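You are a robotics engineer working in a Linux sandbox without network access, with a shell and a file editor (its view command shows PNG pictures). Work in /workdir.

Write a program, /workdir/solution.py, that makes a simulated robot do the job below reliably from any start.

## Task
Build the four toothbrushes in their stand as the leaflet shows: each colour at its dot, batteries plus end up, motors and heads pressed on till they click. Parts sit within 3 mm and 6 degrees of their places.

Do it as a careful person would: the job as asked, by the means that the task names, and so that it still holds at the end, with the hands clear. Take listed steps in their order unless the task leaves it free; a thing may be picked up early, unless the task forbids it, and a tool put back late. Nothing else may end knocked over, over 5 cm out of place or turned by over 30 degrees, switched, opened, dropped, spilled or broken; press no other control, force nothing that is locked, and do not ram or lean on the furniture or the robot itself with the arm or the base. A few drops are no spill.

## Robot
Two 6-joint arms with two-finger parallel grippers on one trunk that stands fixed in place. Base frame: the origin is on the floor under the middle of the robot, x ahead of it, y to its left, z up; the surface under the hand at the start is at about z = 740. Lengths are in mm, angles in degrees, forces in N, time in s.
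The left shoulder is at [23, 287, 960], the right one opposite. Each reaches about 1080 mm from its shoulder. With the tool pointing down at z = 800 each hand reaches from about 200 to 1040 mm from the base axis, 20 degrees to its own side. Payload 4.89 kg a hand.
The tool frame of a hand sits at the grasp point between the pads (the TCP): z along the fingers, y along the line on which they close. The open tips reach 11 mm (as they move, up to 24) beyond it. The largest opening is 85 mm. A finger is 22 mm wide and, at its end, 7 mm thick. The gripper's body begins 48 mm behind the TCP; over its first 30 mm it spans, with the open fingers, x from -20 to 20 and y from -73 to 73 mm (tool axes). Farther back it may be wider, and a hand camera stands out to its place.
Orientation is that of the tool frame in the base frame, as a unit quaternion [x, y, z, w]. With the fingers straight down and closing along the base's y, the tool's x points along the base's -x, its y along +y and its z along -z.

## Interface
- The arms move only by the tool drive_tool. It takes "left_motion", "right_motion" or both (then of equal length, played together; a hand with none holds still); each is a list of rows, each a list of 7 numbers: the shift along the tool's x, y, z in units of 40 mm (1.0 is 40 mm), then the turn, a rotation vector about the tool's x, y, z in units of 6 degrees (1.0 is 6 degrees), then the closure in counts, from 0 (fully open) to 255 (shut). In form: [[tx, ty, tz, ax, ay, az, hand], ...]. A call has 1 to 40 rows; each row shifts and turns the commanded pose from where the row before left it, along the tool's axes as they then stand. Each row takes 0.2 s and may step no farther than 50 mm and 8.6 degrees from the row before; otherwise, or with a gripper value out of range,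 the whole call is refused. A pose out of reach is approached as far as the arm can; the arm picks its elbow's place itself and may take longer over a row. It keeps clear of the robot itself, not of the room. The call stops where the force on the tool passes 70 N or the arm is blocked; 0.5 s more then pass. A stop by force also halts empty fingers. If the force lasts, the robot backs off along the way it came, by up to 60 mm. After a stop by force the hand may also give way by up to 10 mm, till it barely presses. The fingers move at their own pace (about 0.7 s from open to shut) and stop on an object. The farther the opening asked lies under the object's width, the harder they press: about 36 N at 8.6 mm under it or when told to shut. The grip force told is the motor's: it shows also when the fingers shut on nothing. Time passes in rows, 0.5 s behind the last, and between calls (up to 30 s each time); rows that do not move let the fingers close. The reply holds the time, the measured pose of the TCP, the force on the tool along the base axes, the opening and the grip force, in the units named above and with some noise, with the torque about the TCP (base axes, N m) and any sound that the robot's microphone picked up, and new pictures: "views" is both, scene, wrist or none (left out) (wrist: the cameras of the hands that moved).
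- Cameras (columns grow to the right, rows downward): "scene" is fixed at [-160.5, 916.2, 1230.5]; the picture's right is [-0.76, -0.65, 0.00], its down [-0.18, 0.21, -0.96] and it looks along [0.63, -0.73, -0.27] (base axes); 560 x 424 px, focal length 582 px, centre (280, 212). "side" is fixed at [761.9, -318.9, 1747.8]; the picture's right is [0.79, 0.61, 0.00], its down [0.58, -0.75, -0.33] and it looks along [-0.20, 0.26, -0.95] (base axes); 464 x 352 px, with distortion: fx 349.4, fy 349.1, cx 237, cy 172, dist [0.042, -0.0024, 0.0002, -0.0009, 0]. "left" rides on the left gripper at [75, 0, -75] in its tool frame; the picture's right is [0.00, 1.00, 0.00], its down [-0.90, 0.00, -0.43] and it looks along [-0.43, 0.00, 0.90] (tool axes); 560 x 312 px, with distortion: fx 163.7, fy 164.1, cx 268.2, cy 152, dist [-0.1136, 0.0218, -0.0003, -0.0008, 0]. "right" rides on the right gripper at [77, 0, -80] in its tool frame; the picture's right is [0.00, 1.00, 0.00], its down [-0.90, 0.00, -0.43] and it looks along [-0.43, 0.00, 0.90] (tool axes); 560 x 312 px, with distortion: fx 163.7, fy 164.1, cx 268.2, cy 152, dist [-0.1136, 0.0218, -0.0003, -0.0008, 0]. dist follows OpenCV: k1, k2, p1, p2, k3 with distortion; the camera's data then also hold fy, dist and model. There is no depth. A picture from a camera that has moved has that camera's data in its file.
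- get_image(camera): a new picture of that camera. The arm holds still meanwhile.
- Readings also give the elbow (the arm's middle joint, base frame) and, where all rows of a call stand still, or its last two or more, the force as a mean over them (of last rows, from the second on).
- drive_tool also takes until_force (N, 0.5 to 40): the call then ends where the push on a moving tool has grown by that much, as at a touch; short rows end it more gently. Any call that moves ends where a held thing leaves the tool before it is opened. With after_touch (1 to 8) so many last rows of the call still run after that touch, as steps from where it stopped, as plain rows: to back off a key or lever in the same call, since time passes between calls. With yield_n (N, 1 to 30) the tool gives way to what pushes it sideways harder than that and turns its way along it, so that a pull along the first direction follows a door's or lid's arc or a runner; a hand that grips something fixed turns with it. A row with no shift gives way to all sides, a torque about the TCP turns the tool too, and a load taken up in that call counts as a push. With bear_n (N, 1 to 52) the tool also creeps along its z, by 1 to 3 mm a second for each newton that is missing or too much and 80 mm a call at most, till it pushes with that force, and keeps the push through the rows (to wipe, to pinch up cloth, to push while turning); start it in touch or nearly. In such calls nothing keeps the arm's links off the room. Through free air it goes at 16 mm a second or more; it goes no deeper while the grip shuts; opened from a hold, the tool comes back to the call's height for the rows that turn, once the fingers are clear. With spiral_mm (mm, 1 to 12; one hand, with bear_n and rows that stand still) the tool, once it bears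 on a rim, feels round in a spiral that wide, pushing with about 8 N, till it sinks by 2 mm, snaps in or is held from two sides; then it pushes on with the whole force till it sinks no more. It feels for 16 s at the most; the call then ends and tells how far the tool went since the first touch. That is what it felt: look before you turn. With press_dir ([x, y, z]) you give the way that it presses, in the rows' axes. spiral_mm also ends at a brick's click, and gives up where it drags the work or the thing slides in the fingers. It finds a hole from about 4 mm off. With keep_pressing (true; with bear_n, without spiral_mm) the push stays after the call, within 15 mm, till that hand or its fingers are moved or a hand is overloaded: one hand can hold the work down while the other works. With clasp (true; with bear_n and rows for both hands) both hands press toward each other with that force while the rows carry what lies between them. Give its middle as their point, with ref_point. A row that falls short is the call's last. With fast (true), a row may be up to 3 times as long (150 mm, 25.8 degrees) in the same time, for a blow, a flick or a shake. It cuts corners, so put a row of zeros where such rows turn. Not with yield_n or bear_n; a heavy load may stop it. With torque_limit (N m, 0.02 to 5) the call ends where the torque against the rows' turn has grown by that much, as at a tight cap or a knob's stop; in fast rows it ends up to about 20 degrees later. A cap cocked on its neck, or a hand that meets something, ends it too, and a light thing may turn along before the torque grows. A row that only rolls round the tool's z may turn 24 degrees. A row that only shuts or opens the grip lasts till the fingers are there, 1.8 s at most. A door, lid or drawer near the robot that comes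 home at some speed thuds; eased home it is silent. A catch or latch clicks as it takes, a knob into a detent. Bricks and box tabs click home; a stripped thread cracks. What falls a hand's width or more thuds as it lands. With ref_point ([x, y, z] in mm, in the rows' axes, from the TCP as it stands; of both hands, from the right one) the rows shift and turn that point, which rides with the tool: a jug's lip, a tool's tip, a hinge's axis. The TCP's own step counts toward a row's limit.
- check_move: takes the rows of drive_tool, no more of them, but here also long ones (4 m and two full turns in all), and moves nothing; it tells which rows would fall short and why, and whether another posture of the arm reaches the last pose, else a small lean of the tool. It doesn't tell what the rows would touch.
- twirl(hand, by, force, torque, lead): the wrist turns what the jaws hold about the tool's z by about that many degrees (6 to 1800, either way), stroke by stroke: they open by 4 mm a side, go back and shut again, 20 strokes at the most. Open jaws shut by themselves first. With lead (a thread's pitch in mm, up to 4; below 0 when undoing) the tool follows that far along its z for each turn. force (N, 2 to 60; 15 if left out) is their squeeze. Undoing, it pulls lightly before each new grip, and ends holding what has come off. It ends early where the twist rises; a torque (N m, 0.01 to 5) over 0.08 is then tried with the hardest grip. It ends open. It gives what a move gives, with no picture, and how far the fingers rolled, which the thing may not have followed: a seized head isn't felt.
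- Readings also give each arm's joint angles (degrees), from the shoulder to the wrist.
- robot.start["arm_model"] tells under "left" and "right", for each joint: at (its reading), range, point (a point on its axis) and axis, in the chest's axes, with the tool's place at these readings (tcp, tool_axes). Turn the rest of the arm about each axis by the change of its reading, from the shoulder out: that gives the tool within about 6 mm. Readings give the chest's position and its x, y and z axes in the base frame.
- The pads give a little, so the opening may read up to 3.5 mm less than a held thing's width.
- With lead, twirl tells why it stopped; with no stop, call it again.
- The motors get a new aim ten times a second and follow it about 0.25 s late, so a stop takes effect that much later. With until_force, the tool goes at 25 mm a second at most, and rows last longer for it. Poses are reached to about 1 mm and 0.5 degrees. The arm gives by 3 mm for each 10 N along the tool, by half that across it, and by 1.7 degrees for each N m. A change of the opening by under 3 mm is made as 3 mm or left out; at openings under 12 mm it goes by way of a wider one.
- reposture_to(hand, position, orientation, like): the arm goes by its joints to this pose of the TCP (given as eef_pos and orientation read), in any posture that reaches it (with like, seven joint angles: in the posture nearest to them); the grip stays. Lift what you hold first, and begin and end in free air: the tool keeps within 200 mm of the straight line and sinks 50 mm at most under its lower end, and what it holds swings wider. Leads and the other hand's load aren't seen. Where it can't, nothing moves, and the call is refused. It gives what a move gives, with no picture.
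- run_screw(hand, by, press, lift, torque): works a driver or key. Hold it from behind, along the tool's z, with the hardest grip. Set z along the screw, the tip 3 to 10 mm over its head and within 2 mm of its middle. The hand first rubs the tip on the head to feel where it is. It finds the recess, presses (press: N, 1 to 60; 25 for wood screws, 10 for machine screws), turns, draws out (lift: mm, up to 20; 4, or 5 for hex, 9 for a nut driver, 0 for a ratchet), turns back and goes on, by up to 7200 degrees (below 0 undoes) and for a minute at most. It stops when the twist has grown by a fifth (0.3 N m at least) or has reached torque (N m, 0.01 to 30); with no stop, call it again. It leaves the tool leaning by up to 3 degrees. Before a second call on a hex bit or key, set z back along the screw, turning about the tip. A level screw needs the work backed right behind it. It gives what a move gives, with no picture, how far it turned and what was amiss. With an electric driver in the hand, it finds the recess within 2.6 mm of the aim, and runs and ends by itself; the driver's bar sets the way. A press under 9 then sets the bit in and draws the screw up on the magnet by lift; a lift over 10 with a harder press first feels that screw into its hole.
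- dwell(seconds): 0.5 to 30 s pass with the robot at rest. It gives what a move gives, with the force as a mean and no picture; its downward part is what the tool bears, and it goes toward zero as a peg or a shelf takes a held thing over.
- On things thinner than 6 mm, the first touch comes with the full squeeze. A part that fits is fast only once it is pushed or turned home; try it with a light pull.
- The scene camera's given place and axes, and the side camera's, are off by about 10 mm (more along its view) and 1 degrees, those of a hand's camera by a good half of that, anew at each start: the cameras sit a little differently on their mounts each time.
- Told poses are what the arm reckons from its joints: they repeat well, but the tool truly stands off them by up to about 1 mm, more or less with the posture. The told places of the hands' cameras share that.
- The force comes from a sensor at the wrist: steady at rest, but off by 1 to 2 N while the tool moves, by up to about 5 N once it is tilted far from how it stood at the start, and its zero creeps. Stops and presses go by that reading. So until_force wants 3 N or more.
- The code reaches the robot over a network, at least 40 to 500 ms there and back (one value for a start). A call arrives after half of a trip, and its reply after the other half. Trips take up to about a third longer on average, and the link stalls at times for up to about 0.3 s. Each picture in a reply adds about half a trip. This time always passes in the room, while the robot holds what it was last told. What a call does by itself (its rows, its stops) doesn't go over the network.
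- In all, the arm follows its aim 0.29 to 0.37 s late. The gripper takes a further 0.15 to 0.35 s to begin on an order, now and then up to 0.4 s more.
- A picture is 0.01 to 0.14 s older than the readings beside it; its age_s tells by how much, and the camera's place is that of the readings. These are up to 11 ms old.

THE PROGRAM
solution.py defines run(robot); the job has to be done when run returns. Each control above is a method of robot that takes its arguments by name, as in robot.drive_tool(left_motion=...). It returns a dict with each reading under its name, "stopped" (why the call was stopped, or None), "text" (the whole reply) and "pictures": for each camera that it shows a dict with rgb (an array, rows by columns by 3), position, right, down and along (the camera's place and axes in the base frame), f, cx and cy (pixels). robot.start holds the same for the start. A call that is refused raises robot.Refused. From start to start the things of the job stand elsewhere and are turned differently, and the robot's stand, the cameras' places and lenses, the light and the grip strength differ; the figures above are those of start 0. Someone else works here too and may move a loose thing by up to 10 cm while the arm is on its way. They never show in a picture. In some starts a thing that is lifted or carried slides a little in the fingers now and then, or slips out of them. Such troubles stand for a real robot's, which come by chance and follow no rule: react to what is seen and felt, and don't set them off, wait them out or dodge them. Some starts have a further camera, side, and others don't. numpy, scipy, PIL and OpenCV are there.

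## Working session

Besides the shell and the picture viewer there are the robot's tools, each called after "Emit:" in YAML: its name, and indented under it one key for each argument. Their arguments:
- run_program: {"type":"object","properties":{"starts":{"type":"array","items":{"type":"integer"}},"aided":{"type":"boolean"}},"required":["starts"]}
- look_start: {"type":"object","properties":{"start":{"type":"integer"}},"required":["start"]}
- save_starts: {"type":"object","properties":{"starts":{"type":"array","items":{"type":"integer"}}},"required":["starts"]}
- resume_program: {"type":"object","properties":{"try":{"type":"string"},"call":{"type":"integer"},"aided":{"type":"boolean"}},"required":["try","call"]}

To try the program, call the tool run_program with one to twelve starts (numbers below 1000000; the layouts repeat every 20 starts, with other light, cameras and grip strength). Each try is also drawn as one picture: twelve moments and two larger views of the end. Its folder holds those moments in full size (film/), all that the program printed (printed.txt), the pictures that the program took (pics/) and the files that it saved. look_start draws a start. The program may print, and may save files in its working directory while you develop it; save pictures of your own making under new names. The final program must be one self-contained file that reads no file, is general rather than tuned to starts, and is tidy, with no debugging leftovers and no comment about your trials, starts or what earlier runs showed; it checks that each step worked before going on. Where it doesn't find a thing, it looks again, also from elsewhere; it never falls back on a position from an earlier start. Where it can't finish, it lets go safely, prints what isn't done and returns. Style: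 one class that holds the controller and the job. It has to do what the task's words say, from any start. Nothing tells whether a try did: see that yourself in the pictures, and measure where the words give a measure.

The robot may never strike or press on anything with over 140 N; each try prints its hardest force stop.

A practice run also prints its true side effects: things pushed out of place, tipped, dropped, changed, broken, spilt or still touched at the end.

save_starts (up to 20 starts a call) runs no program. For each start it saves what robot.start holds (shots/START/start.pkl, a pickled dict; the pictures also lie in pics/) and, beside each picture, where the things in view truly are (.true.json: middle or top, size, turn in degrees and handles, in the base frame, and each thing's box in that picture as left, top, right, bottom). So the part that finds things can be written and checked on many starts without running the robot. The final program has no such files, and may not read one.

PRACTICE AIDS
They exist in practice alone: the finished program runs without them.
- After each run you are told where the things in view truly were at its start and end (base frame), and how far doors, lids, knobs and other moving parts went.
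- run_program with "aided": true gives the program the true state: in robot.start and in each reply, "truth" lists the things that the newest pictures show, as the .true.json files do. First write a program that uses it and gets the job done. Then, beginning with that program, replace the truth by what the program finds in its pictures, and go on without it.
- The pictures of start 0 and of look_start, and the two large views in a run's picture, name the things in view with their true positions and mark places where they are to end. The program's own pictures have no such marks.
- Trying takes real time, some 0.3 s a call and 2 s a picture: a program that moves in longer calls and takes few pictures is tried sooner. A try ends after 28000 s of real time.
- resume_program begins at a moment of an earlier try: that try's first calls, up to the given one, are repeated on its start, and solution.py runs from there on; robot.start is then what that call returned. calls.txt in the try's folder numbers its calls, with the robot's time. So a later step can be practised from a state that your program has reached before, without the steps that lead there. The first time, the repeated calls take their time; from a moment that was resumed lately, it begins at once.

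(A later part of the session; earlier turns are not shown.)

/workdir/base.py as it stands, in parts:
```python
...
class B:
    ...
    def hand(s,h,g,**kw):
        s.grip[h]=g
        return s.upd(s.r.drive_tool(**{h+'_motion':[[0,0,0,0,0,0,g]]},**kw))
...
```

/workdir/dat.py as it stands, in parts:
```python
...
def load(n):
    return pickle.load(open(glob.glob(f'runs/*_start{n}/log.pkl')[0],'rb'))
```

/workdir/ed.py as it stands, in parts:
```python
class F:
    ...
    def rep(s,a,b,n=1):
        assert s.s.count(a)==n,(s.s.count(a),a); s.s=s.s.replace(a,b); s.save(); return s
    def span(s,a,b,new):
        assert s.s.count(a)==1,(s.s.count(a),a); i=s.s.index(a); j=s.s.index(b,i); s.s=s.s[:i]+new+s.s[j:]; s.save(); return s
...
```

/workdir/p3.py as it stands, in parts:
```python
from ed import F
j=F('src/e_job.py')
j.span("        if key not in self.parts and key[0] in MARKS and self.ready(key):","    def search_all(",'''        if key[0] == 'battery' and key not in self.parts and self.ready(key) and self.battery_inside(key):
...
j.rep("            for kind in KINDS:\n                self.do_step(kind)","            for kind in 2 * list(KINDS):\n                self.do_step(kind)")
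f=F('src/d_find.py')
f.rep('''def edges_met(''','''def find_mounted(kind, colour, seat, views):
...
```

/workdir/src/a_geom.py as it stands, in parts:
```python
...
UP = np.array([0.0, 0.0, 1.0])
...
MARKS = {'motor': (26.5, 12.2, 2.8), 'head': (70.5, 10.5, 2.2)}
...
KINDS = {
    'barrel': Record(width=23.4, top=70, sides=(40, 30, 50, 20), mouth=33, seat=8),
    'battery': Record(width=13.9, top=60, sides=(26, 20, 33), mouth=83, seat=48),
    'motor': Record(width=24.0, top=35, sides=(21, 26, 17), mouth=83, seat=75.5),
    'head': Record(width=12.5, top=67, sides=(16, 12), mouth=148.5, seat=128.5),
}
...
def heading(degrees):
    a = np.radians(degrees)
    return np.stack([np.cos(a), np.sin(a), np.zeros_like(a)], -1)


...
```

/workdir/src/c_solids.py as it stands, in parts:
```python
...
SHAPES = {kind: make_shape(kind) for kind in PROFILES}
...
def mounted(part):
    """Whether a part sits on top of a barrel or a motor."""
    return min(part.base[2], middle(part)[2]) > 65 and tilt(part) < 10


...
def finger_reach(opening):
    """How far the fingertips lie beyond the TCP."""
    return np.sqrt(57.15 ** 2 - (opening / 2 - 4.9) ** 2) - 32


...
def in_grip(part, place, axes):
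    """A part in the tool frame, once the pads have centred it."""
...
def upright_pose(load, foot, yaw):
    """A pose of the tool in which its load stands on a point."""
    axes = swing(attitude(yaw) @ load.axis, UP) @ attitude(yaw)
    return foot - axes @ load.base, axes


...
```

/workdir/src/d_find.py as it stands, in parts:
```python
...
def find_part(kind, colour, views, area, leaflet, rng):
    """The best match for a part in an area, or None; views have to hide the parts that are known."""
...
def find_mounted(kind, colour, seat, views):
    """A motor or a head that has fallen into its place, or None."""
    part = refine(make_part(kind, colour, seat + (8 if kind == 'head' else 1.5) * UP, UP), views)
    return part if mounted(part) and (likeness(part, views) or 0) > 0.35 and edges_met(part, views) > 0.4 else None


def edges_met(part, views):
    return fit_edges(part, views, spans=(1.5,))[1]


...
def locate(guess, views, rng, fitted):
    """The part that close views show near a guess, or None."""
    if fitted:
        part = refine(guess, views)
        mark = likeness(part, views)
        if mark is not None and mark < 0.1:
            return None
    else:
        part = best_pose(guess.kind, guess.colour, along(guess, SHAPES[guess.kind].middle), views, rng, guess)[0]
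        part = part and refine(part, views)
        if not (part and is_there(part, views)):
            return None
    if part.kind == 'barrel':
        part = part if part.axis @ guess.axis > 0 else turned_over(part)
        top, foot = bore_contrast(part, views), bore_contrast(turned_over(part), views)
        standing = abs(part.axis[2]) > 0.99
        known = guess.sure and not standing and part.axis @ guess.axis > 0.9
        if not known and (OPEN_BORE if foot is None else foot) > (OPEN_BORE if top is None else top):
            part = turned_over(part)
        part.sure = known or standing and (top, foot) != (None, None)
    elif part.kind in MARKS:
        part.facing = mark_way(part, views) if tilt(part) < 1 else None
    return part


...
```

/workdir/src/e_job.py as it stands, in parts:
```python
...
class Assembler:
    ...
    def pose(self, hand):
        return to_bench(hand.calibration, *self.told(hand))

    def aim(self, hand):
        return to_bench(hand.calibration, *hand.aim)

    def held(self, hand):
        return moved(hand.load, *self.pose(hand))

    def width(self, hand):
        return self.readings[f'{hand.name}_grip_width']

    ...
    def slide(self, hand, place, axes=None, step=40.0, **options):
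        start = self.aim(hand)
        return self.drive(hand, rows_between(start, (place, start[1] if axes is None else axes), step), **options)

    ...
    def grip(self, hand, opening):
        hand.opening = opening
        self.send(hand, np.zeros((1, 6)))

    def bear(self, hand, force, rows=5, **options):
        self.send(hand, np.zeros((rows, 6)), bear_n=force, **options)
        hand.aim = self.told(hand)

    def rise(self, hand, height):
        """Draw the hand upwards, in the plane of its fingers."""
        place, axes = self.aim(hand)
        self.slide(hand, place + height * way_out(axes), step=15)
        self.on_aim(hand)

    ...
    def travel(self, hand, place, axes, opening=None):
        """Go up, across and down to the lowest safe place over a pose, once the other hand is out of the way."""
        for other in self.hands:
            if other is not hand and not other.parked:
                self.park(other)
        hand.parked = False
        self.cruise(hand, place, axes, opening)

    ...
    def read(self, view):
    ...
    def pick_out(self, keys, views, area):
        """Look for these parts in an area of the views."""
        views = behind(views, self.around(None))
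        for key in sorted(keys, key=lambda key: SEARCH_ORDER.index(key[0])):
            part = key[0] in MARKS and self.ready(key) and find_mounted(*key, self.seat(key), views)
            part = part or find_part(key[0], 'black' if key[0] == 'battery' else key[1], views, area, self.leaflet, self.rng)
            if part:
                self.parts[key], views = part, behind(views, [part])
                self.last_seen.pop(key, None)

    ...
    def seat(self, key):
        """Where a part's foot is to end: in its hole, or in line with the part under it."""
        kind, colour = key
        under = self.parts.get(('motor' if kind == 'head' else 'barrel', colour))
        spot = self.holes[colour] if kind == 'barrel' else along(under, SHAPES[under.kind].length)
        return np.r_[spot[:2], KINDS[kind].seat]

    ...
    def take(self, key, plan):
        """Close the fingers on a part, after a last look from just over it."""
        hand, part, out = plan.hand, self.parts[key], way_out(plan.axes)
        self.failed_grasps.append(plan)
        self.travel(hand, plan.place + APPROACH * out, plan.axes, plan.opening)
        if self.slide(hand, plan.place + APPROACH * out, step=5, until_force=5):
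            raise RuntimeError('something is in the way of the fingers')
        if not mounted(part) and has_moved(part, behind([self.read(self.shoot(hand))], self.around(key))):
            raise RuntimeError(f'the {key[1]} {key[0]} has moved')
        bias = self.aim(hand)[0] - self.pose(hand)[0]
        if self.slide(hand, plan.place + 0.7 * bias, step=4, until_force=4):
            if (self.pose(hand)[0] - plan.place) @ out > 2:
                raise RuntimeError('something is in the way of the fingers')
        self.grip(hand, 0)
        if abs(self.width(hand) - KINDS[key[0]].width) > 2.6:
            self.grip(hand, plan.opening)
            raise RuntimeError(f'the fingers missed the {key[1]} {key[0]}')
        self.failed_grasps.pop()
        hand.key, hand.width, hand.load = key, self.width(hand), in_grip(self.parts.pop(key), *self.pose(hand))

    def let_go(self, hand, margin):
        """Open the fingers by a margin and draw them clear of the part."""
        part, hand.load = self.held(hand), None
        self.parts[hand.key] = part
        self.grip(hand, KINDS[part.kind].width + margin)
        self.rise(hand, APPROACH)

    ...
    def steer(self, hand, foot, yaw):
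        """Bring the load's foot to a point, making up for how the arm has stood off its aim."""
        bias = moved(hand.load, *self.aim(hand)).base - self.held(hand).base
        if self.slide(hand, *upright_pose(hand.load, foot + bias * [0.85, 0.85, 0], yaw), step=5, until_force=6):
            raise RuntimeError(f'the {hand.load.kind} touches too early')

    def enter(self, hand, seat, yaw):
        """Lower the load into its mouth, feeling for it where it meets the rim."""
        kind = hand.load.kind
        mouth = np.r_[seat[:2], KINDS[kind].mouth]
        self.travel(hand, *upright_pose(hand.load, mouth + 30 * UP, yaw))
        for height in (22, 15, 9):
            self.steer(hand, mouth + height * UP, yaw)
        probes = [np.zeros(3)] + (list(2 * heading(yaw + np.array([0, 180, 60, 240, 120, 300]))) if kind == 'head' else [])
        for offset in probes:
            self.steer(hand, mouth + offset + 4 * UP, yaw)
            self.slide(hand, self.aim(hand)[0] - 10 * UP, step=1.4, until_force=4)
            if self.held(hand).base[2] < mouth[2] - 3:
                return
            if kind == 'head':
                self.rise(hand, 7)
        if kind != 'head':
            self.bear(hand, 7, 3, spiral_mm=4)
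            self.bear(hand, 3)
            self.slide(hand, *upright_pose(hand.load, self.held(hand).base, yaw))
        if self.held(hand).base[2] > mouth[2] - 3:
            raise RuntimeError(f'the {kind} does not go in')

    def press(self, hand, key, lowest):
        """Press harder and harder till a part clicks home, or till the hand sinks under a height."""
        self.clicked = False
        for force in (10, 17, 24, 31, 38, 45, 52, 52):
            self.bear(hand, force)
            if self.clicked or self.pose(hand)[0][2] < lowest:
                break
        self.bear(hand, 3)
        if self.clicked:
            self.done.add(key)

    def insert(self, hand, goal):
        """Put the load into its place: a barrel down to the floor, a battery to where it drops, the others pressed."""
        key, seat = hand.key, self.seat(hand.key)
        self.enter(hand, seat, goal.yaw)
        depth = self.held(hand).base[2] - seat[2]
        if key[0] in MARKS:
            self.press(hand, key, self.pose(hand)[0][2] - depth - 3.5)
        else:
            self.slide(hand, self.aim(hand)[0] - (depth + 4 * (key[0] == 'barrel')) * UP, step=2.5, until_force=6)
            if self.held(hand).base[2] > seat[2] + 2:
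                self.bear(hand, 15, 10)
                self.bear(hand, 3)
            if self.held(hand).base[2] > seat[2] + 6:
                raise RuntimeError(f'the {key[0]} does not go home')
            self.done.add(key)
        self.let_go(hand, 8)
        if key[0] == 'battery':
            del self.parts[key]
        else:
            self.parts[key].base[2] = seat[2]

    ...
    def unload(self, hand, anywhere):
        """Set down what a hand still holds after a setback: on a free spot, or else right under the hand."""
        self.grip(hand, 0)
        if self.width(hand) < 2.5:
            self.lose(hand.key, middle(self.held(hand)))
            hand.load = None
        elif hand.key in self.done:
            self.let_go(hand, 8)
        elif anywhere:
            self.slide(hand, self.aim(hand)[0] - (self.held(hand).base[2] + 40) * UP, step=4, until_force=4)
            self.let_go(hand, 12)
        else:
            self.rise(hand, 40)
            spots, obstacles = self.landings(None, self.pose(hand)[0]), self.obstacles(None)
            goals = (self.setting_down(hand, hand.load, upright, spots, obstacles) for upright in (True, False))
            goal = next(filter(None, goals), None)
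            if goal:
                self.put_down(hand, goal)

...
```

```bash
cd /workdir && sed -n 404,468p runs/015_start311/log.txt | cut -c1-165; grep -n "def mounted" -A6 src/*.py
```

```text
[634 t1302 r1435]  pick_out [('motor/green', 'mot:g m(-116.7,-2.0,36.5) t0.0')]
[634 t1302 r1435]  examined motor/red left [626, 628, 630, 632, 634] mot:r m(-160.2,99.2,36.5) t0.0 f-46.8  | true d(0.4,0.3,-1.2) t0 yaw43.0
[634 t1302 r1435]  plan left m-0.3 slant0 roll0 down0 open40 gap11.8 {'yaw': 320.0, 'cost': 0.0}
[636 t1308 r1439]   guarded False F(1.3,0.7,0.7) w39.7 tcp(-159.8,99.6,79.0)
[637 t1308 r1440]   last look d(0.2,-0.4,0.0) met0.83 like0.98  | true d(0.4,0.3,-1.2) t0 yaw43.0
[638 t1311 r1442]   guarded False F(0.4,0.6,0.8) w39.7 tcp(-159.7,99.5,34.7)
[639 t1313 r1445]   grip 0 F(0.5,0.3,1.0) w24.1 tcp(-159.7,99.5,34.8)
[642 t1320 r1454]  FAULT travel motor/red (-14.6,91.0,107.9)
[644 t1323 r1457]  SETBACK the motor has slipped
[644 t1323 r1457]   unload False F(0.2,0.7,-0.1) w0.0 foot(-14.58,91.07,107.90) t0.2
[645 t1324 r1458]   grip 0 F(0.4,0.6,0.0) w0.0 foot(-14.58,91.07,107.90) t0.2
[645 t1324 r1458]  LOSE motor/red (-14.5,91.1,144.4) unload
[645 t1324 r1458] == advance motor/green
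[651 t1340 r1471]  pick_out [('motor/red', 'mot:r m(0.0,89.8,117.6) t0.0')]
[656 t1353 r1483]   locate True d(-0.3,0.1,-0.0) met0.76 like1.29 
[658 t1358 r1487]   locate True d(-0.2,0.0,-0.0) met0.75 like1.26 
[660 t1361 r1490]   locate True d(-0.2,-0.0,-0.0) met0.79 like1.27 
[660 t1361 r1490]  examined motor/green left [654, 656, 658, 660] mot:g m(-117.0,-2.5,36.5) t0.0 f136.5  | true d(0.1,-0.1,-1.2) t0 yaw-136.0
[660 t1361 r1490]  plan left m0.0 slant0 roll-0 down0 open40 gap11.8 {'yaw': 329.0, 'cost': 0.0}
[662 t1367 r1494]   guarded False F(0.5,0.5,0.9) w40.3 tcp(-116.9,-2.2,79.8)
[663 t1367 r1494]   last look d(-0.3,0.2,0.1) met0.84 like0.77  | true d(0.1,-0.1,-1.2) t0 yaw-136.0
[664 t1370 r1497]   guarded False F(0.0,0.6,1.2) w40.3 tcp(-116.8,-2.4,35.5)
[665 t1371 r1500]   grip 0 F(0.1,0.5,1.3) w24.1 tcp(-116.9,-2.4,35.6)
[669 t1379 r1509]   steer (-0.21,0.01,1.10)
[670 t1380 r1510]   steer (-0.31,-0.09,0.50)
[671 t1381 r1512]   steer (0.29,0.11,0.30)
[672 t1382 r1513]   steer (-0.01,0.21,-0.00)
[673 t1384 r1517]   guarded False F(0.1,1.1,0.3) w24.1 foot(0.74,-29.87,78.20) t0.2
[673 t1384 r1517]   entered F(0.1,1.1,0.3) w24.1 foot(0.74,-29.87,78.20) t0.2
[674 t1386 r1520]   bear 10  F(-0.1,1.0,9.8) w24.1 foot(0.97,-30.40,76.00) t0.4
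[675 t1386 r1524]   !! snap None
[675 t1388 r1524]   bear 17  F(-1.0,1.1,15.7) w24.1 foot(1.60,-30.09,74.80) t0.3
[676 t1390 r1528]   bear 3  F(0.8,0.2,3.2) w24.1 foot(1.30,-30.09,75.00) t0.3
[677 t1391 r1531]   grip 32 F(0.6,0.7,0.4) w32.5 tcp(0.7,-30.2,108.9)
[682 t1401 r1539]   off aim F(-0.3,0.8,-1.2) w85.3 tcp(0.6,-30.2,183.5)
[684 t1403 r1541]   locate True d(-0.9,-0.8,-1.0) met0.84 like2.70 
[684 t1403 r1541]  examined motor/green left [681, 684] mot:g m(0.3,-30.7,111.0) t0.0 f-174.1  | true d(0.8,0.9,0.2) t0 yaw-84.0
[684 t1403 r1541]   turn_to_front motor/green
[686 t1409 r1545]   guarded False F(0.3,0.5,0.4) w40.3 tcp(0.2,-30.4,154.9)
[687 t1412 r1547]   guarded False F(0.8,0.6,0.8) w40.3 tcp(0.1,-30.2,109.9)
[688 t1413 r1550]   grip 0 F(0.7,0.7,0.8) w24.1 tcp(0.1,-30.2,109.9)
[690 t1416 r1555]   grip 32 F(0.7,0.4,1.1) w32.5 tcp(0.1,-29.3,110.0)
[696 t1425 r1563]   locate True d(0.2,-0.1,0.1) met0.78 like2.42 
[696 t1425 r1563]  examined motor/green left [694, 696] mot:g m(0.7,-29.8,111.2) t0.0 f179.8  | true d(0.3,-0.0,0.1) t0 yaw-90.0
[696 t1425 r1563] == advance motor/red
[700 t1431 r1568]   locate True d(-0.7,-0.6,3.7) met0.40 like0.58 
[702 t1438 r1574]   locate True d(0.2,0.0,0.5) met0.41 like0.54 
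[704 t1441 r1577]   locate True d(0.2,-0.2,0.1) met0.39 like0.54 
[704 t1441 r1577]  examined motor/red left [698, 700, 702, 704] mot:r m(-0.2,89.1,122.0) t0.0 f103.7  | true d(1.3,-118.9,-10.7) t0 yaw-90.0
[704 t1441 r1577]   turn_to_front motor/red
[706 t1446 r1581]   guarded False F(0.8,0.2,0.8) w40.0 tcp(0.0,89.7,166.5)
[707 t1449 r1583]   guarded False F(0.6,0.6,0.8) w40.0 tcp(-0.2,89.5,121.0)
[708 t1451 r1584]   grip 0 F(0.3,1.1,0.9) w0.0 tcp(-0.2,89.5,121.0)
[709 t1452 r1585]   grip 40 F(0.4,0.7,0.7) w40.0 tcp(-0.2,89.5,121.0)
[709 t1452 r1585]  SETBACK the fingers missed the red motor
[709 t1452 r1585] == advance motor/red
[714 t1460 r1592]   locate True d(-0.5,1.1,2.3) met0.46 like0.69 
[716 t1466 r1597]   locate True d(1.0,-0.8,-1.3) met0.43 like0.76 
[719 t1477 r1605]   locate True d(-0.2,0.1,-0.2) met0.46 like0.61 
[719 t1477 r1605]  examined motor/red left [712, 714, 716, 719] mot:r m(0.1,89.4,122.7) t0.0 f103.4  | true d(1.0,-119.2,-11.5) t0 yaw-90.0
[719 t1477 r1605]   turn_to_front motor/red
[721 t1483 r1610]   guarded False F(0.9,0.6,0.9) w40.0 tcp(-0.8,90.7,166.9)
[722 t1486 r1612]   guarded False F(0.8,0.8,0.6) w40.0 tcp(-0.1,89.3,121.4)
[723 t1487 r1613]   grip 0 F(0.3,0.8,0.5) w0.0 tcp(-0.5,89.8,121.3)
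[724 t1489 r1614]   grip 40 F(0.6,0.7,0.5) w40.0 tcp(-0.5,89.8,121.4)
src/c_solids.py:83:def mounted(part):
src/c_solids.py-84-    """Whether a part sits on top of a barrel or a motor."""
src/c_solids.py-85-    return min(part.base[2], middle(part)[2]) > 65 and tilt(part) < 10
src/c_solids.py-86-
src/c_solids.py-87-
src/c_solids.py-88-def radius_at(kind, s):
src/c_solids.py-89-    corners = SHAPES[kind].corners
```

```bash
cd /workdir && grep -n "FAULT\|SETBACK\|unload\|LOSE\|search_all" runs/015_start311/log.txt | cut -c1-130 | tail -32 | head -22; echo; grep -n -B14 -A12 "does not go home" runs/015_start305/log.txt | cut -c1-140
```

```text
605:[940 t1926 r2047]  SETBACK the fingers missed the red motor
608:[945 t1934 r2055]  LOSE motor/red (-4.2,90.0,116.9) examine
609:[945 t1934 r2055]  SETBACK the red motor is not where it was
620:[962 t1985 r2098]  SETBACK the fingers missed the red motor
629:[972 t2010 r2121]  SETBACK the fingers missed the red motor
639:[985 t2044 r2154]  SETBACK the fingers missed the red motor
648:[995 t2070 r2179]  SETBACK the fingers missed the red motor
666:[1022 t2154 r2254]  SETBACK the fingers missed the red motor
675:[1035 t2192 r2288]  SETBACK the fingers missed the red motor
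678:[1041 t2209 r2301]  LOSE motor/red (-3.2,88.3,108.7) examine
679:[1041 t2209 r2301]  SETBACK the red motor is not where it was
700:[1077 t2290 r2383]  FAULT travel head/yellow (-1.6,29.4,179.1)
702:[1079 t2292 r2386]  SETBACK the head has slipped
703:[1079 t2292 r2386]   unload False F(0.3,0.4,0.4) w0.0 foot(-1.57,29.38,179.00) t0.4
705:[1080 t2293 r2387]  LOSE head/yellow (-1.8,29.5,216.8) unload
742:[1132 t2393 r2501]  FAULT seat head/blue (0.6,-90.2,151.7)
757:[1154 t2421 r2551]  SETBACK the head does not go in
758:[1154 t2421 r2551]   unload False F(-1.3,1.6,-0.3) w12.8 foot(1.01,-90.93,157.20) t0.2
762:[1158 t2427 r2564]   unload False F(-14.6,1.2,17.3) w10.4 foot(-161.47,-40.80,76.90) t0.8
766:[1162 t2432 r2575]   unload False F(-1.6,1.5,0.6) w10.4 foot(-159.27,-39.50,78.70) t0.3
769:[1166 t2440 r2591]   unload False F(-1.0,1.5,0.6) w0.0 foot(-119.76,-119.45,22.00) t0.3
771:[1167 t2441 r2592]  LOSE head/blue (-119.9,-119.6,59.8) unload

18-[69 t147 r147]  plan left m-0.0 slant0 roll-0 down0 open39 gap46.7 {'yaw': 0.0, 'cost': 0.0}
19-[71 t152 r150]   guarded False F(0.3,0.3,-0.2) w39.4 tcp(-30.3,173.0,115.2)
20-[72 t152 r151]   last look d(0.1,0.3,-0.1) met0.87 like0.84  | true d(0.0,1.4,-1.3) t0 yaw143.0
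21-[73 t156 r154]   guarded False F(0.4,0.2,0.3) w38.6 tcp(-30.3,172.7,69.9)
22-[74 t157 r156]   grip 0 F(0.3,0.1,0.5) w22.6 tcp(-30.4,172.7,69.9)
23-[78 t165 r168]   steer (0.20,0.17,-0.60)
24-[79 t166 r170]   steer (0.20,0.37,0.20)
25-[80 t167 r172]   steer (-0.10,0.27,-0.30)
26-[81 t169 r175]   steer (1.02,-0.03,0.20)
27-[82 t171 r182]   guarded False F(1.2,2.9,1.0) w22.6 foot(0.88,89.99,27.60) t0.4
28-[82 t171 r182]   entered F(1.2,2.9,1.0) w22.6 foot(0.88,89.99,27.60) t0.4
29-[83 t174 r189]   guarded True F(0.8,1.2,1.2) w22.6 foot(0.74,90.01,15.00) t0.2
30-[84 t177 r196]   bear 15  F(-2.5,1.3,15.5) w22.6 foot(1.08,89.91,15.00) t0.3
31-[85 t179 r202]   bear 3  F(1.4,0.3,4.4) w22.6 foot(1.06,89.83,15.00) t0.5
32:[85 t179 r202]  SETBACK the barrel does not go home
33-[85 t179 r202]   unload False F(1.4,0.3,4.4) w22.6 foot(1.06,89.83,15.00) t0.5
34-[86 t180 r204]   grip 0 F(1.5,0.3,4.2) w22.6 foot(0.96,89.83,15.00) t0.5
35-[90 t189 r219]   guarded False F(-0.1,0.3,-0.1) w22.6 foot(-100.70,-0.24,7.40) t0.3
36-[91 t190 r222]   guarded True F(-0.6,0.1,0.1) w22.6 foot(-100.90,-0.24,7.20) t0.3
37-[92 t192 r226]   grip 35 F(-0.4,0.0,0.0) w35.5 tcp(-100.4,-0.5,77.1)
38-[93 t194 r229] == advance barrel/red
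39-[97 t203 r237]   locate True d(-1.5,-0.8,-7.2) met0.78 like0.76 (np.float64(2.0496491337078497), None)
40-[97 t203 r237]  examined barrel/red left [95, 97] bar:r m(-102.3,-1.1,37.5) t0.0  | true d(0.8,1.3,-1.3) t0 yaw144.0
41-[97 t203 r237]  plan left m-0.0 slant0 roll-0 down0 open39 gap46.7 {'yaw': 0.0, 'cost': 0.0}
42-[99 t209 r241]   guarded False F(0.0,0.2,-0.3) w40.2 tcp(-102.9,-2.5,115.9)
43-[100 t209 r242]   last look d(0.2,0.3,-0.0) met0.96 like0.67  | true d(0.8,1.3,-1.3) t0 yaw144.0
44-[101 t213 r244]   guarded False F(0.8,0.3,0.3) w40.2 tcp(-102.1,-1.2,70.0)
```

```bash
cd /workdir && cat > t11.py <<'E'
import re,glob,numpy as np,sys
rows={}
for f in glob.glob('runs/01[4-9]_*/log.txt')+glob.glob('runs/02*/log.txt'):
    L=open(f).read().splitlines()
    for a,b in zip(L,L[1:]):
        m=re.search(r'locate (\w+) d\S+ met(\S+) like(\S+)',a); e=re.search(r'examined (\w+)/\w+ \w+ \[.*?\] \S+ m\((\S+),(\S+),(\S+)\) t(\S+).*true d\((\S+),(\S+),(\S+)\)',b)
        if m and e and float(e[4])>45 and abs(float(e[2]))<8 and abs(float(e[3]))<100:
            ok=np.linalg.norm([float(e[i]) for i in (6,7,8)])<6
            rows.setdefault((e[1],ok),[]).append((float(m[2]),float(m[3])))
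for k,v in sorted(rows.items()):
    v=np.array(v); print(k,len(v),'met',np.round(np.percentile(v[:,0],[0,5,50,100]),2),'like',np.round(np.percentile(v[:,1],[0,5,50,100]),2))
E
python3 t11.py
```

```text
('barrel', np.True_) 90 met [0.77 0.82 0.89 0.95] like [0.65 0.71 0.84 0.96]
('head', np.True_) 45 met [0.8  0.83 0.96 1.  ] like [0.25 0.47 0.83 0.91]
('motor', np.False_) 17 met [0.32 0.36 0.43 0.47] like [-9.   -1.71  0.62  1.56]
('motor', np.True_) 52 met [0.67 0.71 0.8  0.93] like [-9.    1.94  2.86  6.89]
```

```bash
cd /workdir && for r in runs/015_*; do echo $r $(grep -c "FAULT \(travel\|seat\)" $r/log.txt) $(grep -A3 "FAULT" $r/log.txt | grep -c "slipped") $(grep -c "SETBACK.*slipped" $r/log.txt); done; sed -n 572,590p runs/015_start304/log.txt | cut -c1-150; cat t6.py; ls runs/015_start304/film | tail -4
```

```text
runs/015_start304 8 7 7
runs/015_start305 6 4 5
runs/015_start311 10 8 8
runs/015_start313 5 3 3
[861 t1726 r1895]   last look d(-0.1,-0.2,-0.0) met0.87 like0.49  | true d(-1.7,-0.1,0.1) t0 yaw-90.0
[862 t1729 r1898]   guarded False F(0.1,-0.1,0.0) w19.6 tcp(-107.1,-265.2,66.1)
[863 t1730 r1900]   grip 0 F(0.0,-0.4,0.1) w12.4 tcp(-107.1,-265.3,66.2)
[867 t1736 r1910]   steer (0.39,0.14,-1.80)
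[868 t1737 r1912]   steer (0.09,-0.26,-1.90)
[869 t1738 r1914]   steer (-0.01,-0.46,-1.80)
[870 t1740 r1917]   steer (-0.91,0.54,-1.80)
[870 t1740 r1917]  FAULT seat head/green (-1.3,-28.9,150.7)
[872 t1742 r1920]  SETBACK the head has slipped
[872 t1742 r1920]   unload False F(0.2,0.1,-0.4) w0.0 foot(-1.32,-28.95,150.60) t0.3
[873 t1743 r1921]   grip 0 F(0.2,0.0,-0.5) w0.0 foot(-1.32,-28.95,150.60) t0.3
[873 t1743 r1921]  LOSE head/green (-1.2,-28.8,188.4) unload
[873 t1743 r1921] == advance head/blue
[880 t1757 r1933]  pick_out [('head/green', 'None')]
[884 t1768 r1942]   locate True d(0.1,-0.1,-0.0) met0.98 like0.83 
[884 t1768 r1942]  examined head/blue right [882, 884] hea:b m(-107.8,-214.9,37.7) t0.0 f-176.8  | true d(-1.8,0.1,0.1) t0 yaw-90.0
[884 t1768 r1942]  plan right m-0.0 slant0 roll0 down0 open28 gap43.4 {'yaw': 0.0, 'cost': 0.0}
[886 t1773 r1946]   guarded False F(0.3,0.1,-0.5) w28.4 tcp(-107.5,-215.0,112.3)
[887 t1773 r1947]   last look d(-0.4,0.1,-0.1) met0.88 like0.56  | true d(-1.8,0.1,0.1) t0 yaw-90.0
from rv import *
run=sys.argv[1]; ns=[int(x) for x in sys.argv[2:]]
ims=[]
for n in ns:
    v=view(run,n); ps=[moved(v.d['load'],*v.tool)] if v.d['load'] else []
    ims.append(crop(v,scale=1,parts=ps))
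sheet(ims,'tmp.png',2,1.0,[str(n) for n in ns])
08_1319s.png
09_1626s.png
10_2007s.png
11_2384s.png
```

```bash
cd /workdir && grep -n "FAULT\|SETBACK" runs/015_start305/log.txt | cut -c1-110; python3 - <<'E'
from PIL import Image
im=Image.open('/workdir/runs/015_start304/film.png'); print(im.size)
E
```

```text
32:[85 t179 r202]  SETBACK the barrel does not go home
169:[309 t692 r741]  FAULT travel battery/red (-16.5,70.5,113.1)
171:[311 t696 r745]  SETBACK the battery has slipped
224:[382 t843 r882]  SETBACK the battery has slipped
274:[484 t1060 r1091]  FAULT seat battery/blue (-1.4,-90.5,87.5)
275:[486 t1064 r1095]  SETBACK the battery has slipped
291:[510 t1124 r1145]  FAULT travel motor/red (-21.9,-61.8,97.3)
292:[512 t1127 r1149]  SETBACK the motor has slipped
306:[536 t1187 r1210]  FAULT travel motor/yellow (-88.2,2.6,90.7)
307:[538 t1190 r1213]  SETBACK the motor has slipped
399:[698 t1545 r1634]  FAULT seat motor/green (-0.2,-29.2,88.0)
404:[704 t1571 r1700]  SETBACK the motor does not go in
437:[777 t1717 r1856]  SETBACK the blue motor is not to be found
454:[831 t1829 r1960]  FAULT seat motor/blue (0.2,-90.0,87.9)
459:[837 t1854 r2022]  SETBACK the motor does not go in
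534:[934 t2068 r2277]  FAULT weak head/yellow
(1280, 1000)
```

View /workdir/runs/015_start304/film/11_2384s.png

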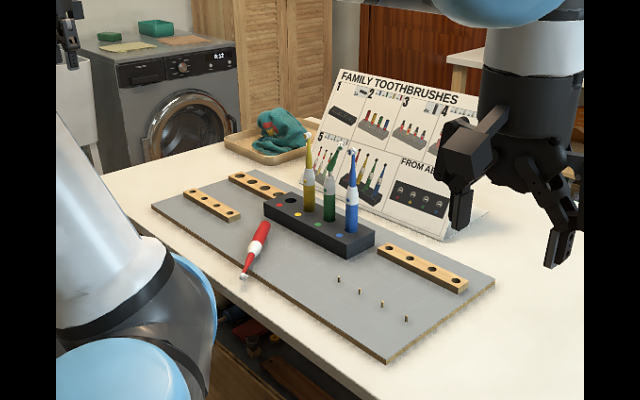

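```bash
cd /workdir && sed -n 214,240p runs/015_start305/log.txt | cut -c1-170; sed -n 428,440p runs/015_start305/log.txt | cut -c1-170; sed -n 378,384p runs/015_start305/calls.txt | cut -c1-200
```

```text
[372 t821 r862]  examined barrel/green left [370, 372] bar:g m(-0.3,-29.3,45.5) t0.0  | true d(0.9,1.5,-1.3) t0 yaw82.0
[372 t821 r862] == advance battery/blue
[376 t828 r869]   locate True d(-0.0,0.2,0.0) met0.90 like1.19 
[376 t828 r869]  examined battery/blue left [374, 376] bat:b m(-182.0,53.5,24.5) t0.0  | true d(0.6,0.6,-0.3) t0 yaw-113.0
[376 t828 r869]  plan left m-0.0 slant0 roll0 down0 open30 gap36.4 {'yaw': 0.0, 'cost': 0.0}
[378 t836 r874]   guarded False F(0.5,0.2,0.1) w30.0 tcp(-181.7,53.1,106.8)
[379 t836 r874]   last look d(0.1,-0.4,-0.1) met0.90 like1.07  | true d(0.6,0.6,-0.3) t0 yaw-113.0
[380 t840 r877]   guarded False F(0.6,0.3,0.0) w30.0 tcp(-181.8,53.2,59.6)
[381 t842 r879]   grip 0 F(0.1,-0.1,0.0) w14.0 tcp(-181.8,53.2,59.6)
[382 t842 r882]   !! None stopped in row 2 (left hand): the held thing left the tool; the commanded pose is now the measured one
[382 t843 r882]  SETBACK the battery has slipped
[382 t843 r882]   unload False F(0.0,0.1,0.1) w0.0 foot(-182.18,53.41,25.30) t0.0
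[383 t844 r883]   grip 0 F(0.3,-0.2,-0.4) w0.0 foot(-182.18,53.41,25.20) t0.0
[383 t844 r883]  LOSE battery/blue (-182.2,53.4,49.7) unload
[384 t846 r885] == advance battery/red
[390 t862 r897]  pick_out [('battery/blue', 'bat:b m(-182.0,52.9,24.5) t0.0')]
[390 t862 r897]  search_all battery/red
[417 t918 r942]   off aim F(0.2,0.3,0.3) w85.0 tcp(-68.5,-33.2,150.2)
[423 t926 r956]  pick_out [('battery/red', 'bat:b m(-182.4,52.9,24.5) t0.0'), ('battery/blue', 'bat:b m(97.6,109.2,7.1) t87.3 a144'), ('motor/red', 'mot:r m(113.8,-175.3,
[429 t947 r972]   locate True d(0.3,0.3,-0.0) met0.88 like1.12 
[429 t947 r972]  examined battery/red left [427, 429] bat:b m(-182.1,53.2,24.5) t0.0  | true d(0.6,0.9,-0.3) t0 yaw-114.0
[429 t947 r972]  plan left m-0.0 slant0 roll-0 down0 open30 gap36.4 {'yaw': 0.0, 'cost': 0.0}
[431 t952 r976]   guarded False F(0.4,0.0,0.1) w30.0 tcp(-182.2,53.0,105.4)
[432 t952 r977]   last look d(0.2,-0.1,-0.1) met0.92 like1.11  | true d(0.6,0.9,-0.3) t0 yaw-114.0
[433 t956 r979]   guarded False F(0.6,0.4,0.1) w30.0 tcp(-181.9,52.9,59.3)
[434 t958 r983]   grip 0 F(0.7,0.1,0.0) w14.0 tcp(-182.0,52.9,59.3)
[438 t965 r992]   steer (0.09,-0.78,-0.70)
[735 t1637 r1782]   bear 24  F(-0.5,0.9,22.9) w24.2 foot(2.04,-29.85,74.60) t0.5
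[736 t1638 r1786]   bear 3  F(1.9,-0.5,2.8) w24.2 foot(1.24,-29.55,75.00) t0.5
[737 t1640 r1789]   grip 32 F(0.7,0.1,0.2) w32.4 tcp(-0.1,-30.2,108.2)
[738 t1642 r1791]   off aim F(0.6,-0.2,0.3) w32.4 tcp(0.0,-30.2,152.4)
[743 t1651 r1799]   locate True d(-1.9,-0.6,-1.1) met0.80 like2.27 
[743 t1651 r1799]  examined motor/green left [741, 743] mot:g m(-0.9,-30.0,110.9) t0.0 f178.3  | true d(1.5,1.3,0.3) t0 yaw-92.0
[743 t1651 r1799] == advance motor/blue
[743 t1651 r1799]  search_all motor/blue
[777 t1717 r1856]  pick_out [('motor/blue', 'None'), ('head/red', 'hea:r m(-107.6,-314.9,37.7) t0.0'), ('head/yellow', 'hea:y m(-107.9,-165.2,37.7) t0.0'), ('head/green',
[777 t1717 r1856]  SETBACK the blue motor is not to be found
[777 t1717 r1856] == advance motor/blue
[777 t1717 r1856]  search_all motor/blue
[800 t1769 r1901]   off aim F(0.8,0.0,0.5) w85.0 tcp(105.1,360.7,149.8)
378 836.2 s drive_tool
379 836.5 s get_image
380 840.1 s drive_tool
381 841.7 s drive_tool
382 843.3 s drive_tool
383 844.4 s drive_tool
384 846.0 s drive_tool
```

```bash
cd /workdir && cat > t12.py <<'E'
import re,glob,sys
for f in sorted(sum((glob.glob(f'runs/{p}*/log.txt') for p in sys.argv[1:]),[])):
    out=[];key=None;n=0;fault=False
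    for l in open(f):
        m=re.search(r'== advance (\w+)/(\w+)',l)
        if m: key=m[1][:3]+m[2][0];n=0;fault=False
        if 'FAULT seat' in l: fault=True
        if ' steer' in l: n+=1
        if 'spiral' in l: n+=100
        if 'entered' in l and n!=4: out.append(f'{key}:{n-3}'+'F'*fault)
        if 'does not go in' in l: out.append(f'{key}:X{n-3}'+'F'*fault)
    print(f.split('/')[1],out)
E
python3 t12.py 015; sed -n 1,82p src/c_solids.py; sed -n 150,278p src/c_solids.py
```

```text
015_start304 ['motg:101', 'hear:X7F']
015_start305 ['motg:X101F', 'motb:X101F']
015_start311 ['motg:X101F', 'heab:X7F']
015_start313 ['motb:X101F', 'heag:X7F']
# ---------------------------------------------------------------- solids

def ramp(value, low, high):
    return np.clip((value - low) / (high - low), 0, 1)


def within(box, points, border=0.0):
    x, y = points[..., 0], points[..., 1]
    return (x > box[0] - border) & (x < box[1] + border) & (y > box[2] - border) & (y < box[3] + border)


def square(centre, half):
    return centre[0] - half, centre[0] + half, centre[1] - half, centre[1] + half


def make_reliefs():
    """Height maps of the fixtures: as they surely bear a part, and widened for close work and for travel."""
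    grid = plane_grid(np.arange(-300, 400), np.arange(-650, 650), 0)
    solid = np.full(grid.shape[:2], TABLE[4], np.float32)
    for box in FIXTURES:
        solid[within(box, grid)] = box[4]
    true = solid.copy()
    for x, y, floor, radius in WELLS:
        true[np.hypot(grid[..., 0] - x, grid[..., 1] - y) < radius] = floor
    return {'true': true, 'bearing': cv2.erode(true, np.ones((3, 3))),
            'close': cv2.dilate(solid, np.ones((5, 5))), 'wide': cv2.dilate(solid, np.ones((25, 25)))}


def ground(points, relief='true'):
    """The height of the fixtures under these points."""
    heights = RELIEFS[relief]
    cells = np.clip(np.round(points[..., :2] + [300, 650]).astype(int), 0, np.array(heights.shape) - 1)
    return heights[cells[..., 0], cells[..., 1]]


def make_shape(kind):
    """Short rings that make up a part's surface."""
    profile, rings = PROFILES[kind], []
    for (s0, r0, surface), (s1, r1, _) in zip(profile, profile[1:]):
        length = np.hypot(s1 - s0, r1 - r0)
        count = int(np.ceil(length / 5))
        for t in (np.arange(count) + 0.5) / count:
            rings.append((s0 + t * (s1 - s0), r0 + t * (r1 - r0), (r0 - r1) / length, (s1 - s0) / length,
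                          length / count, surface))
    s, r, endwise, outward, width, surface = map(np.array, zip(*rings))
    corners = np.array([point[:2] for point in profile], float)
    return Record(s=s, r=r, endwise=endwise, outward=outward, width=width, surface=surface, corners=corners,
                  length=corners[-1, 0], middle=np.average(s[surface == 'paint'], weights=r[surface == 'paint']))


RELIEFS = make_reliefs()
SHAPES = {kind: make_shape(kind) for kind in PROFILES}


def make_part(kind, colour, base, axis, facing=None, sure=False):
    """facing: the way that a button or bristles point, where known; sure: a barrel's open end is beyond doubt."""
    return Record(kind=kind, colour=colour, base=np.array(base, float), axis=unit(np.array(axis, float)),
                  facing=facing, sure=sure)


def moved(part, place, axes):
    """A part that is given in a frame with this place and these axes, as seen from outside that frame."""
    facing = None if part.facing is None else axes @ part.facing
    return make_part(part.kind, part.colour, place + axes @ part.base, axes @ part.axis, facing, part.sure)


def relative(part, place, axes):
    return moved(part, -axes.T @ place, axes.T)


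def along(part, s):
    return part.base + np.multiply.outer(s, part.axis)


def middle(part):
    return along(part, SHAPES[part.kind].length / 2)


def tilt(part):
    return angle_between(part.axis, UP)


def box_gap(points, low, high):
    outside = np.abs(points - (np.array(low) + high) / 2) - (np.array(high) - low) / 2
    return np.linalg.norm(np.maximum(outside, 0), axis=-1) + np.minimum(outside.max(-1), 0)


def gripper_gap(points, opening):
    """How far points, given in the tool frame, are from the gripper and its camera."""
    x, y, back = np.abs(points[..., 0]), np.abs(points[..., 1]), -points[..., 2]
    tip, half = -finger_reach(opening), opening / 2
    outer = np.interp(back, [tip + 3, tip + 6, tip + 44, 66, 100, 110],
                      [half + 7.5, half + 13, half + 32, max(half + 32, 67), 69, 41])
    thick = np.interp(back, [tip + 35, tip + 40, 72, 80], [11, 20, 20, 40])
    parts = np.stack([x - thick, np.maximum(y - outer, np.minimum(half - y, 48 - back)), tip - back, back - 200], -1)
    body = np.linalg.norm(np.maximum(parts, 0), axis=-1) + np.minimum(parts.max(-1), 0)
    return np.minimum(body, np.minimum(box_gap(points, (52, -18, -128), (104, 18, -66)),
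                                       box_gap(points, (-52, -20, -130), (60, 20, -80))))


@lru_cache(64)
def gripper_points(opening, step):
    """Points on the gripper's surface, in the tool frame."""
    lattice = np.stack(np.meshgrid(np.arange(-54, 108, step), np.arange(-76, 77, step),
                                   np.arange(finger_reach(opening), -180, -step)), -1).reshape(-1, 3)
    gap = gripper_gap(lattice, opening)
    shell = lattice[(gap > 0) & (gap <= step)]
    slope = np.stack([gripper_gap(shell + e, opening) - gripper_gap(shell - e, opening) for e in np.eye(3) / 2], -1)
    shell -= unit(slope) * (gripper_gap(shell, opening) / np.maximum(np.linalg.norm(slope, axis=1), 1))[:, None]
    corners = np.stack(np.meshgrid([-11, -4, 4, 11], np.outer([-1, 1], opening / 2 + np.array([0, 7.5])).ravel(),
                                   finger_reach(opening)), -1).reshape(-1, 3)
    return np.vstack([corners, shell[np.abs(gripper_gap(shell, opening)) < 1]])


def make_arm(model, chest):
    """The lengths of an arm, which has a turret, two links in one plane and a wrist that is set off from it."""
    points, side = np.array(model['point']) + chest, np.array(model['axis'][1])
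    tcp, fingers = np.array(model['tcp']) + chest, np.array(model['tool_axes'][2])
    hand = (tcp - points[5]) @ fingers
    wrist = tcp - hand * fingers

    def in_plane(a, b):
        return np.linalg.norm(np.cross(a - b, side))

    return Record(base=points[0], upper=in_plane(points[1], points[3]), fore=in_plane(points[3], points[4]),
                  link=in_plane(points[4], wrist), hand=hand, offset=(wrist - points[0]) @ side,
                  spin=model['range'][6][1] - 8)


def posture(arm, place, fingers):
    """An arm with its elbow up: the tool's y at zero spin and balls round its links; None out of reach."""
    wrist = place - arm.hand * fingers
    radius = max(np.linalg.norm((wrist - arm.base)[:2]), 200)
    ahead = heading(azimuth(wrist - arm.base) - np.degrees(np.arcsin(arm.offset / radius)))
    side = np.array([-ahead[1], ahead[0], 0])
    link = unit(np.cross(fingers, side))
    knee = wrist - arm.link * link
    end = knee - arm.offset * side
    span = np.linalg.norm(end - arm.base)
    cramped = span < 220 or min(wrist[0], knee[0]) < arm.base[0] + 140
    if cramped or span > arm.upper + arm.fore - 8 or abs(fingers @ side) > 0.85:
        return None
    line = (end - arm.base) / span
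    forward = (arm.upper ** 2 - arm.fore ** 2 + span ** 2) / (2 * span)
    elbow = arm.base + forward * line + np.sqrt(arm.upper ** 2 - forward ** 2) * np.cross(line, side)
    balls = np.vstack([np.linspace(wrist + 45 * fingers, wrist - 15 * fingers, 3), (wrist + knee) / 2,
                       np.linspace(knee + 0.15 * arm.offset * side, end - 0.15 * arm.offset * side, 6),
                       np.linspace(end, elbow, 8)[1:5]])
    return Record(across=np.cross(link, fingers), balls=balls, radius=46, stretch=span / (arm.upper + arm.fore))


def spin_of(stance, axes):
    """The angle of the wrist's last joint."""
    return np.degrees(np.arctan2(np.cross(stance.across, axes[:, 1]) @ axes[:, 2], stance.across @ axes[:, 1]))


def way_out(axes):
    """Upwards in the plane of the fingers."""
    return unit(UP - axes[2, 1] * axes[:, 1])


def top_grasps(part):
    """Ways to take a part from its top end, as merit and pose. The pads keep off a button and bristles."""
    front = spokes(part.axis, 0.0) if part.facing is None else part.facing
    angles = {'motor': (-40, -30, -15, 0, 15, 30, 40), 'head': (0,)}.get(part.kind, range(-90, 90, 15))
    for angle, flip in product(angles, (0, 180)):
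        across = turn(part.axis, angle + flip) @ np.cross(front, part.axis)
        yield 0.0, along(part, KINDS[part.kind].top), tool_axes(-part.axis, unit(across))


def side_grasps(part, slants):
    """Ways to take a part by its sides, the fingers at these angles to its axis, as merit and pose."""
    kind = KINDS[part.kind]
    if abs(part.axis[2]) > 0.85:
        sides = [(0, side) for side in spokes(part.axis, np.arange(0, 360, 30))]
    else:
        sides = [(roll, turn(part.axis, roll) @ unit(UP - part.axis[2] * part.axis)) for roll in (0, -14, 14, -28, 28)]
    for (rank, slant), (roll, side), flip in product(enumerate(slants), sides, (1, -1)):
        fingers = -np.cos(np.radians(slant)) * part.axis - np.sin(np.radians(slant)) * side
        axes = tool_axes(fingers, flip * np.cross(part.axis, side))
        corner = finger_reach(kind.width) * fingers - 11 * np.sign(np.round(axes[:, 0] @ side, 3)) * axes[:, 0]
        for (order, s), bite in product(enumerate(kind.sides), (0.72, 0.5, 0.3)):
            if fingers[2] < -0.55:
                merit = 5 * (bite - 0.72) - 0.3 * rank - 0.15 * order - abs(roll) / 25
                yield merit, along(part, s) - bite * kind.width / 2 * side - corner, axes


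def in_grip(part, place, axes):
    """A part in the tool frame, once the pads have centred it."""
    load = relative(part, place, axes)
    flat = np.array([1.0, 0.0, 1.0])
    load = moved(load, np.zeros(3), swing(load.axis, unit(load.axis * flat)))
    load.base = load.base * flat
    if part.kind == 'head' and part.facing is not None and load.axis[2] < -0.95:
        load.facing = np.sign(load.facing[0]) * np.cross(load.axis, [0.0, 1.0, 0.0])
    return load


def upright_pose(load, foot, yaw):
    """A pose of the tool in which its load stands on a point."""
    axes = swing(attitude(yaw) @ load.axis, UP) @ attitude(yaw)
    return foot - axes @ load.base, axes


def lying_pose(load, spot, yaw):
    """A pose of the tool in which its load lies on a point."""
    axis = attitude(yaw) @ load.axis
    axes = swing(axis, unit(axis - axis[2] * UP)) @ attitude(yaw)
    return spot + KINDS[load.kind].width / 2 * UP - axes @ middle(load), axes
```

```bash
cd /workdir && cat > p4.py <<'E'
from ed import F
f=F('src/e_job.py')
f.rep("""        hand.key, hand.width, hand.load = key, self.width(hand), in_grip(self.parts.pop(key), *self.pose(hand))
""","""        hand.key, hand.width, hand.load = key, self.width(hand), in_grip(self.parts.pop(key), *self.pose(hand))
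        hand.docked, self.clicked = mounted(part), False
""")
f.span("    def enter(self, hand, seat, yaw):","    def press(self, hand, key, lowest):",'''    def enter(self, hand, seat, yaw):
        """Lower the load into its mouth, feeling for it where it meets the rim."""
        kind = hand.load.kind
        mouth = np.r_[seat[:2], KINDS[kind].mouth]
        self.travel(hand, *upright_pose(hand.load, mouth + 30 * UP, yaw))
        for height in (22, 15, 9):
            self.steer(hand, mouth + height * UP, yaw)
        ring = list(2 * heading(yaw + np.array([0, 180, 60, 240, 120, 300]))) if kind == 'head' else []
        for offset in [np.zeros(3), *ring]:
            self.steer(hand, mouth + offset + 4 * UP, yaw)
            self.slide(hand, self.aim(hand)[0] - 10 * UP, step=1.4, until_force=4)
            touch = self.held(hand).base[2]
            if touch < mouth[2] - 3:
                return
            if kind == 'head':
                self.bear(hand, 10)  # on its shaft it rubs, which feels like the rim if it has slid in the fingers
                self.bear(hand, 3)
                if self.held(hand).base[2] < touch - 3:
                    return
                self.rise(hand, 7)
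        if kind != 'head':
            self.bear(hand, 7, 3, spiral_mm=4)
            self.bear(hand, 3)
            self.slide(hand, *upright_pose(hand.load, self.held(hand).base, yaw))
        if self.held(hand).base[2] > mouth[2] - 3 and not self.clicked:
            raise RuntimeError(f'the {kind} does not go in')

''')
f.span("    def press(self, hand, key, lowest):","    def insert(self, hand, goal):",'''    def press(self, hand, key, lowest):
        """Press harder and harder till a part clicks home, or till the hand sinks under a height."""
        for force in (10, 17, 24, 31, 38, 45, 52, 52):
            if self.clicked or self.pose(hand)[0][2] < lowest:
                break
            self.bear(hand, force)
        self.bear(hand, 3)
        if self.clicked:
            self.done.add(key)

''')
f.rep("""        if key[0] in MARKS:
            self.press(hand, key, self.pose""","""        if key[0] in MARKS:
            hand.docked = True
            self.press(hand, key, self.pose""")
f.rep("""        self.grip(hand, 0)
        if self.slide(hand, place - 6 * UP, step=2.5, until_force=4):
            self.press(hand, key, place[2] - 16)
""","""        self.grip(hand, 0)
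        self.clicked = False
        if self.slide(hand, place - 6 * UP, step=2.5, until_force=4):
            self.press(hand, key, place[2] - 16)
            if abs(self.pose(hand)[0][2] - finger_reach(0) - SHAPES[key[0]].length - KINDS[key[0]].seat) < 1.2:
                self.done.add(key)
""")
f.rep("""        elif hand.key in self.done:
            self.let_go(hand, 8)
""","""        elif hand.docked or self.clicked:
            self.done |= {hand.key} if self.clicked else set()
            self.let_go(hand, 8)
""")
f.rep("""            part = part or find_part(key[0], 'black' if key[0] == 'battery' else key[1], views, area, self.leaflet, self.rng)
""","""            colour = 'black' if key[0] == 'battery' else key[1]
            part = part or find_part(key[0], colour, views, area, self.leaflet, self.rng)
""")
f=F('src/d_find.py')
f.rep("edges_met(part, views) > 0.4 else None","edges_met(part, views) > 0.58 else None")
f.rep("""        if mark is not None and mark < 0.1:
""","""        if mark is not None and (mark < 0.1 or edges_met(part, views) < 0.52):
""")
E
cat ed.py; grep -h -A7 "press_from_top" runs/015*/log.txt | grep -v "red" | grep "press_from\|bear\|guarded" | cut -c1-110 | head -40; grep -n "KINDS = " -A8 src/a_geom.py; grep -n "def finger_reach" -A4 src/*.py
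```

```text
class F:
    def __init__(s,p): s.p='/workdir/'+p; s.s=open(s.p).read()
    def rep(s,a,b,n=1):
        assert s.s.count(a)==n,(s.s.count(a),a); s.s=s.s.replace(a,b); s.save(); return s
    def span(s,a,b,new):
        assert s.s.count(a)==1,(s.s.count(a),a); i=s.s.index(a); j=s.s.index(b,i); s.s=s.s[:i]+new+s.s[j:]; s.save(); return s
    def save(s): open(s.p,'w').write(s.s)
[612 t1247 r1308]   press_from_top motor/green
[615 t1254 r1315]   guarded True F(0.2,-0.1,1.3) w0.0 tcp(-0.7,-27.1,172.7)
[616 t1256 r1319]   bear 10  F(-0.2,0.1,10.2) w0.0 tcp(-0.5,-27.5,172.3)
[617 t1257 r1323]   bear 17  F(-0.2,-0.3,16.0) w0.0 tcp(-0.4,-26.9,171.3)
[618 t1259 r1327]   bear 3  F(0.0,-0.2,2.9) w0.0 tcp(-0.7,-27.4,171.7)
[691 t1413 r1493]   guarded True F(0.8,-0.5,1.0) w0.0 tcp(0.7,92.8,172.7)
[692 t1414 r1497]   bear 10  F(0.5,-0.4,10.6) w0.0 tcp(0.8,92.3,172.4)
[693 t1416 r1502]   bear 17  F(0.5,-0.3,18.3) w0.0 tcp(1.0,92.4,172.0)
[694 t1418 r1505]   bear 24  F(0.2,-0.4,24.5) w0.0 tcp(1.1,92.5,170.9)
[956 t2116 r2326]   press_from_top head/yellow
[959 t2125 r2333]   guarded True F(1.0,-1.0,0.6) w0.0 tcp(-0.6,30.1,236.2)
[960 t2127 r2337]   bear 10  F(0.9,-1.1,9.0) w0.0 tcp(-1.3,30.0,231.6)
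[961 t2129 r2343]   bear 17  F(0.7,-0.8,16.3) w0.0 tcp(-0.8,30.1,230.2)
[962 t2131 r2348]   bear 24  F(1.0,-0.8,23.9) w0.0 tcp(-0.1,30.2,225.6)
[963 t2132 r2352]   bear 3  F(1.3,-0.6,3.0) w0.0 tcp(-1.3,30.7,226.1)
[769 t1585 r1697]   guarded False F(0.2,0.2,1.6) w0.0 tcp(0.7,89.5,174.5)
[797 t1642 r1748]   guarded False F(0.7,0.9,1.1) w0.0 tcp(0.7,90.7,177.9)
[930 t1903 r2028]   guarded False F(0.7,1.1,0.7) w0.0 tcp(-11.7,83.7,167.7)
[786 t1509 r1726]   press_from_top head/blue
[790 t1517 r1734]   guarded True F(0.4,0.1,0.9) w0.0 tcp(2.1,-89.2,240.4)
[791 t1519 r1738]   bear 10  F(0.5,-0.1,10.6) w0.0 tcp(2.1,-89.3,239.0)
[792 t1521 r1742]   bear 17  F(-0.9,-0.5,14.0) w0.0 tcp(1.9,-88.7,232.6)
[793 t1523 r1747]   bear 24  F(-0.5,-0.1,23.5) w0.0 tcp(2.2,-89.1,231.0)
[794 t1524 r1751]   bear 31  F(-0.2,-0.3,22.2) w0.0 tcp(2.9,-88.4,226.1)
66:KINDS = {
67-    'barrel': Record(width=23.4, top=70, sides=(40, 30, 50, 20), mouth=33, seat=8),
68-    'battery': Record(width=13.9, top=60, sides=(26, 20, 33), mouth=83, seat=48),
69-    'motor': Record(width=24.0, top=35, sides=(21, 26, 17), mouth=83, seat=75.5),
70-    'head': Record(width=12.5, top=67, sides=(16, 12), mouth=148.5, seat=128.5),
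71-}
72-FRONT = np.array([-1.0, 0.0, 0.0])
73-OPENINGS = ((0, 4.9, 18.3, 31.3, 45.2, 58.3, 72.5, 85.3), (255, 240, 200, 160, 120, 80, 40, 0))
74-CAMERA = np.array([76.0, 0.0, -77.0])
src/c_solids.py:145:def finger_reach(opening):
src/c_solids.py-146-    """How far the fingertips lie beyond the TCP."""
src/c_solids.py-147-    return np.sqrt(57.15 ** 2 - (opening / 2 - 4.9) ** 2) - 32
src/c_solids.py-148-
src/c_solids.py-149-
```

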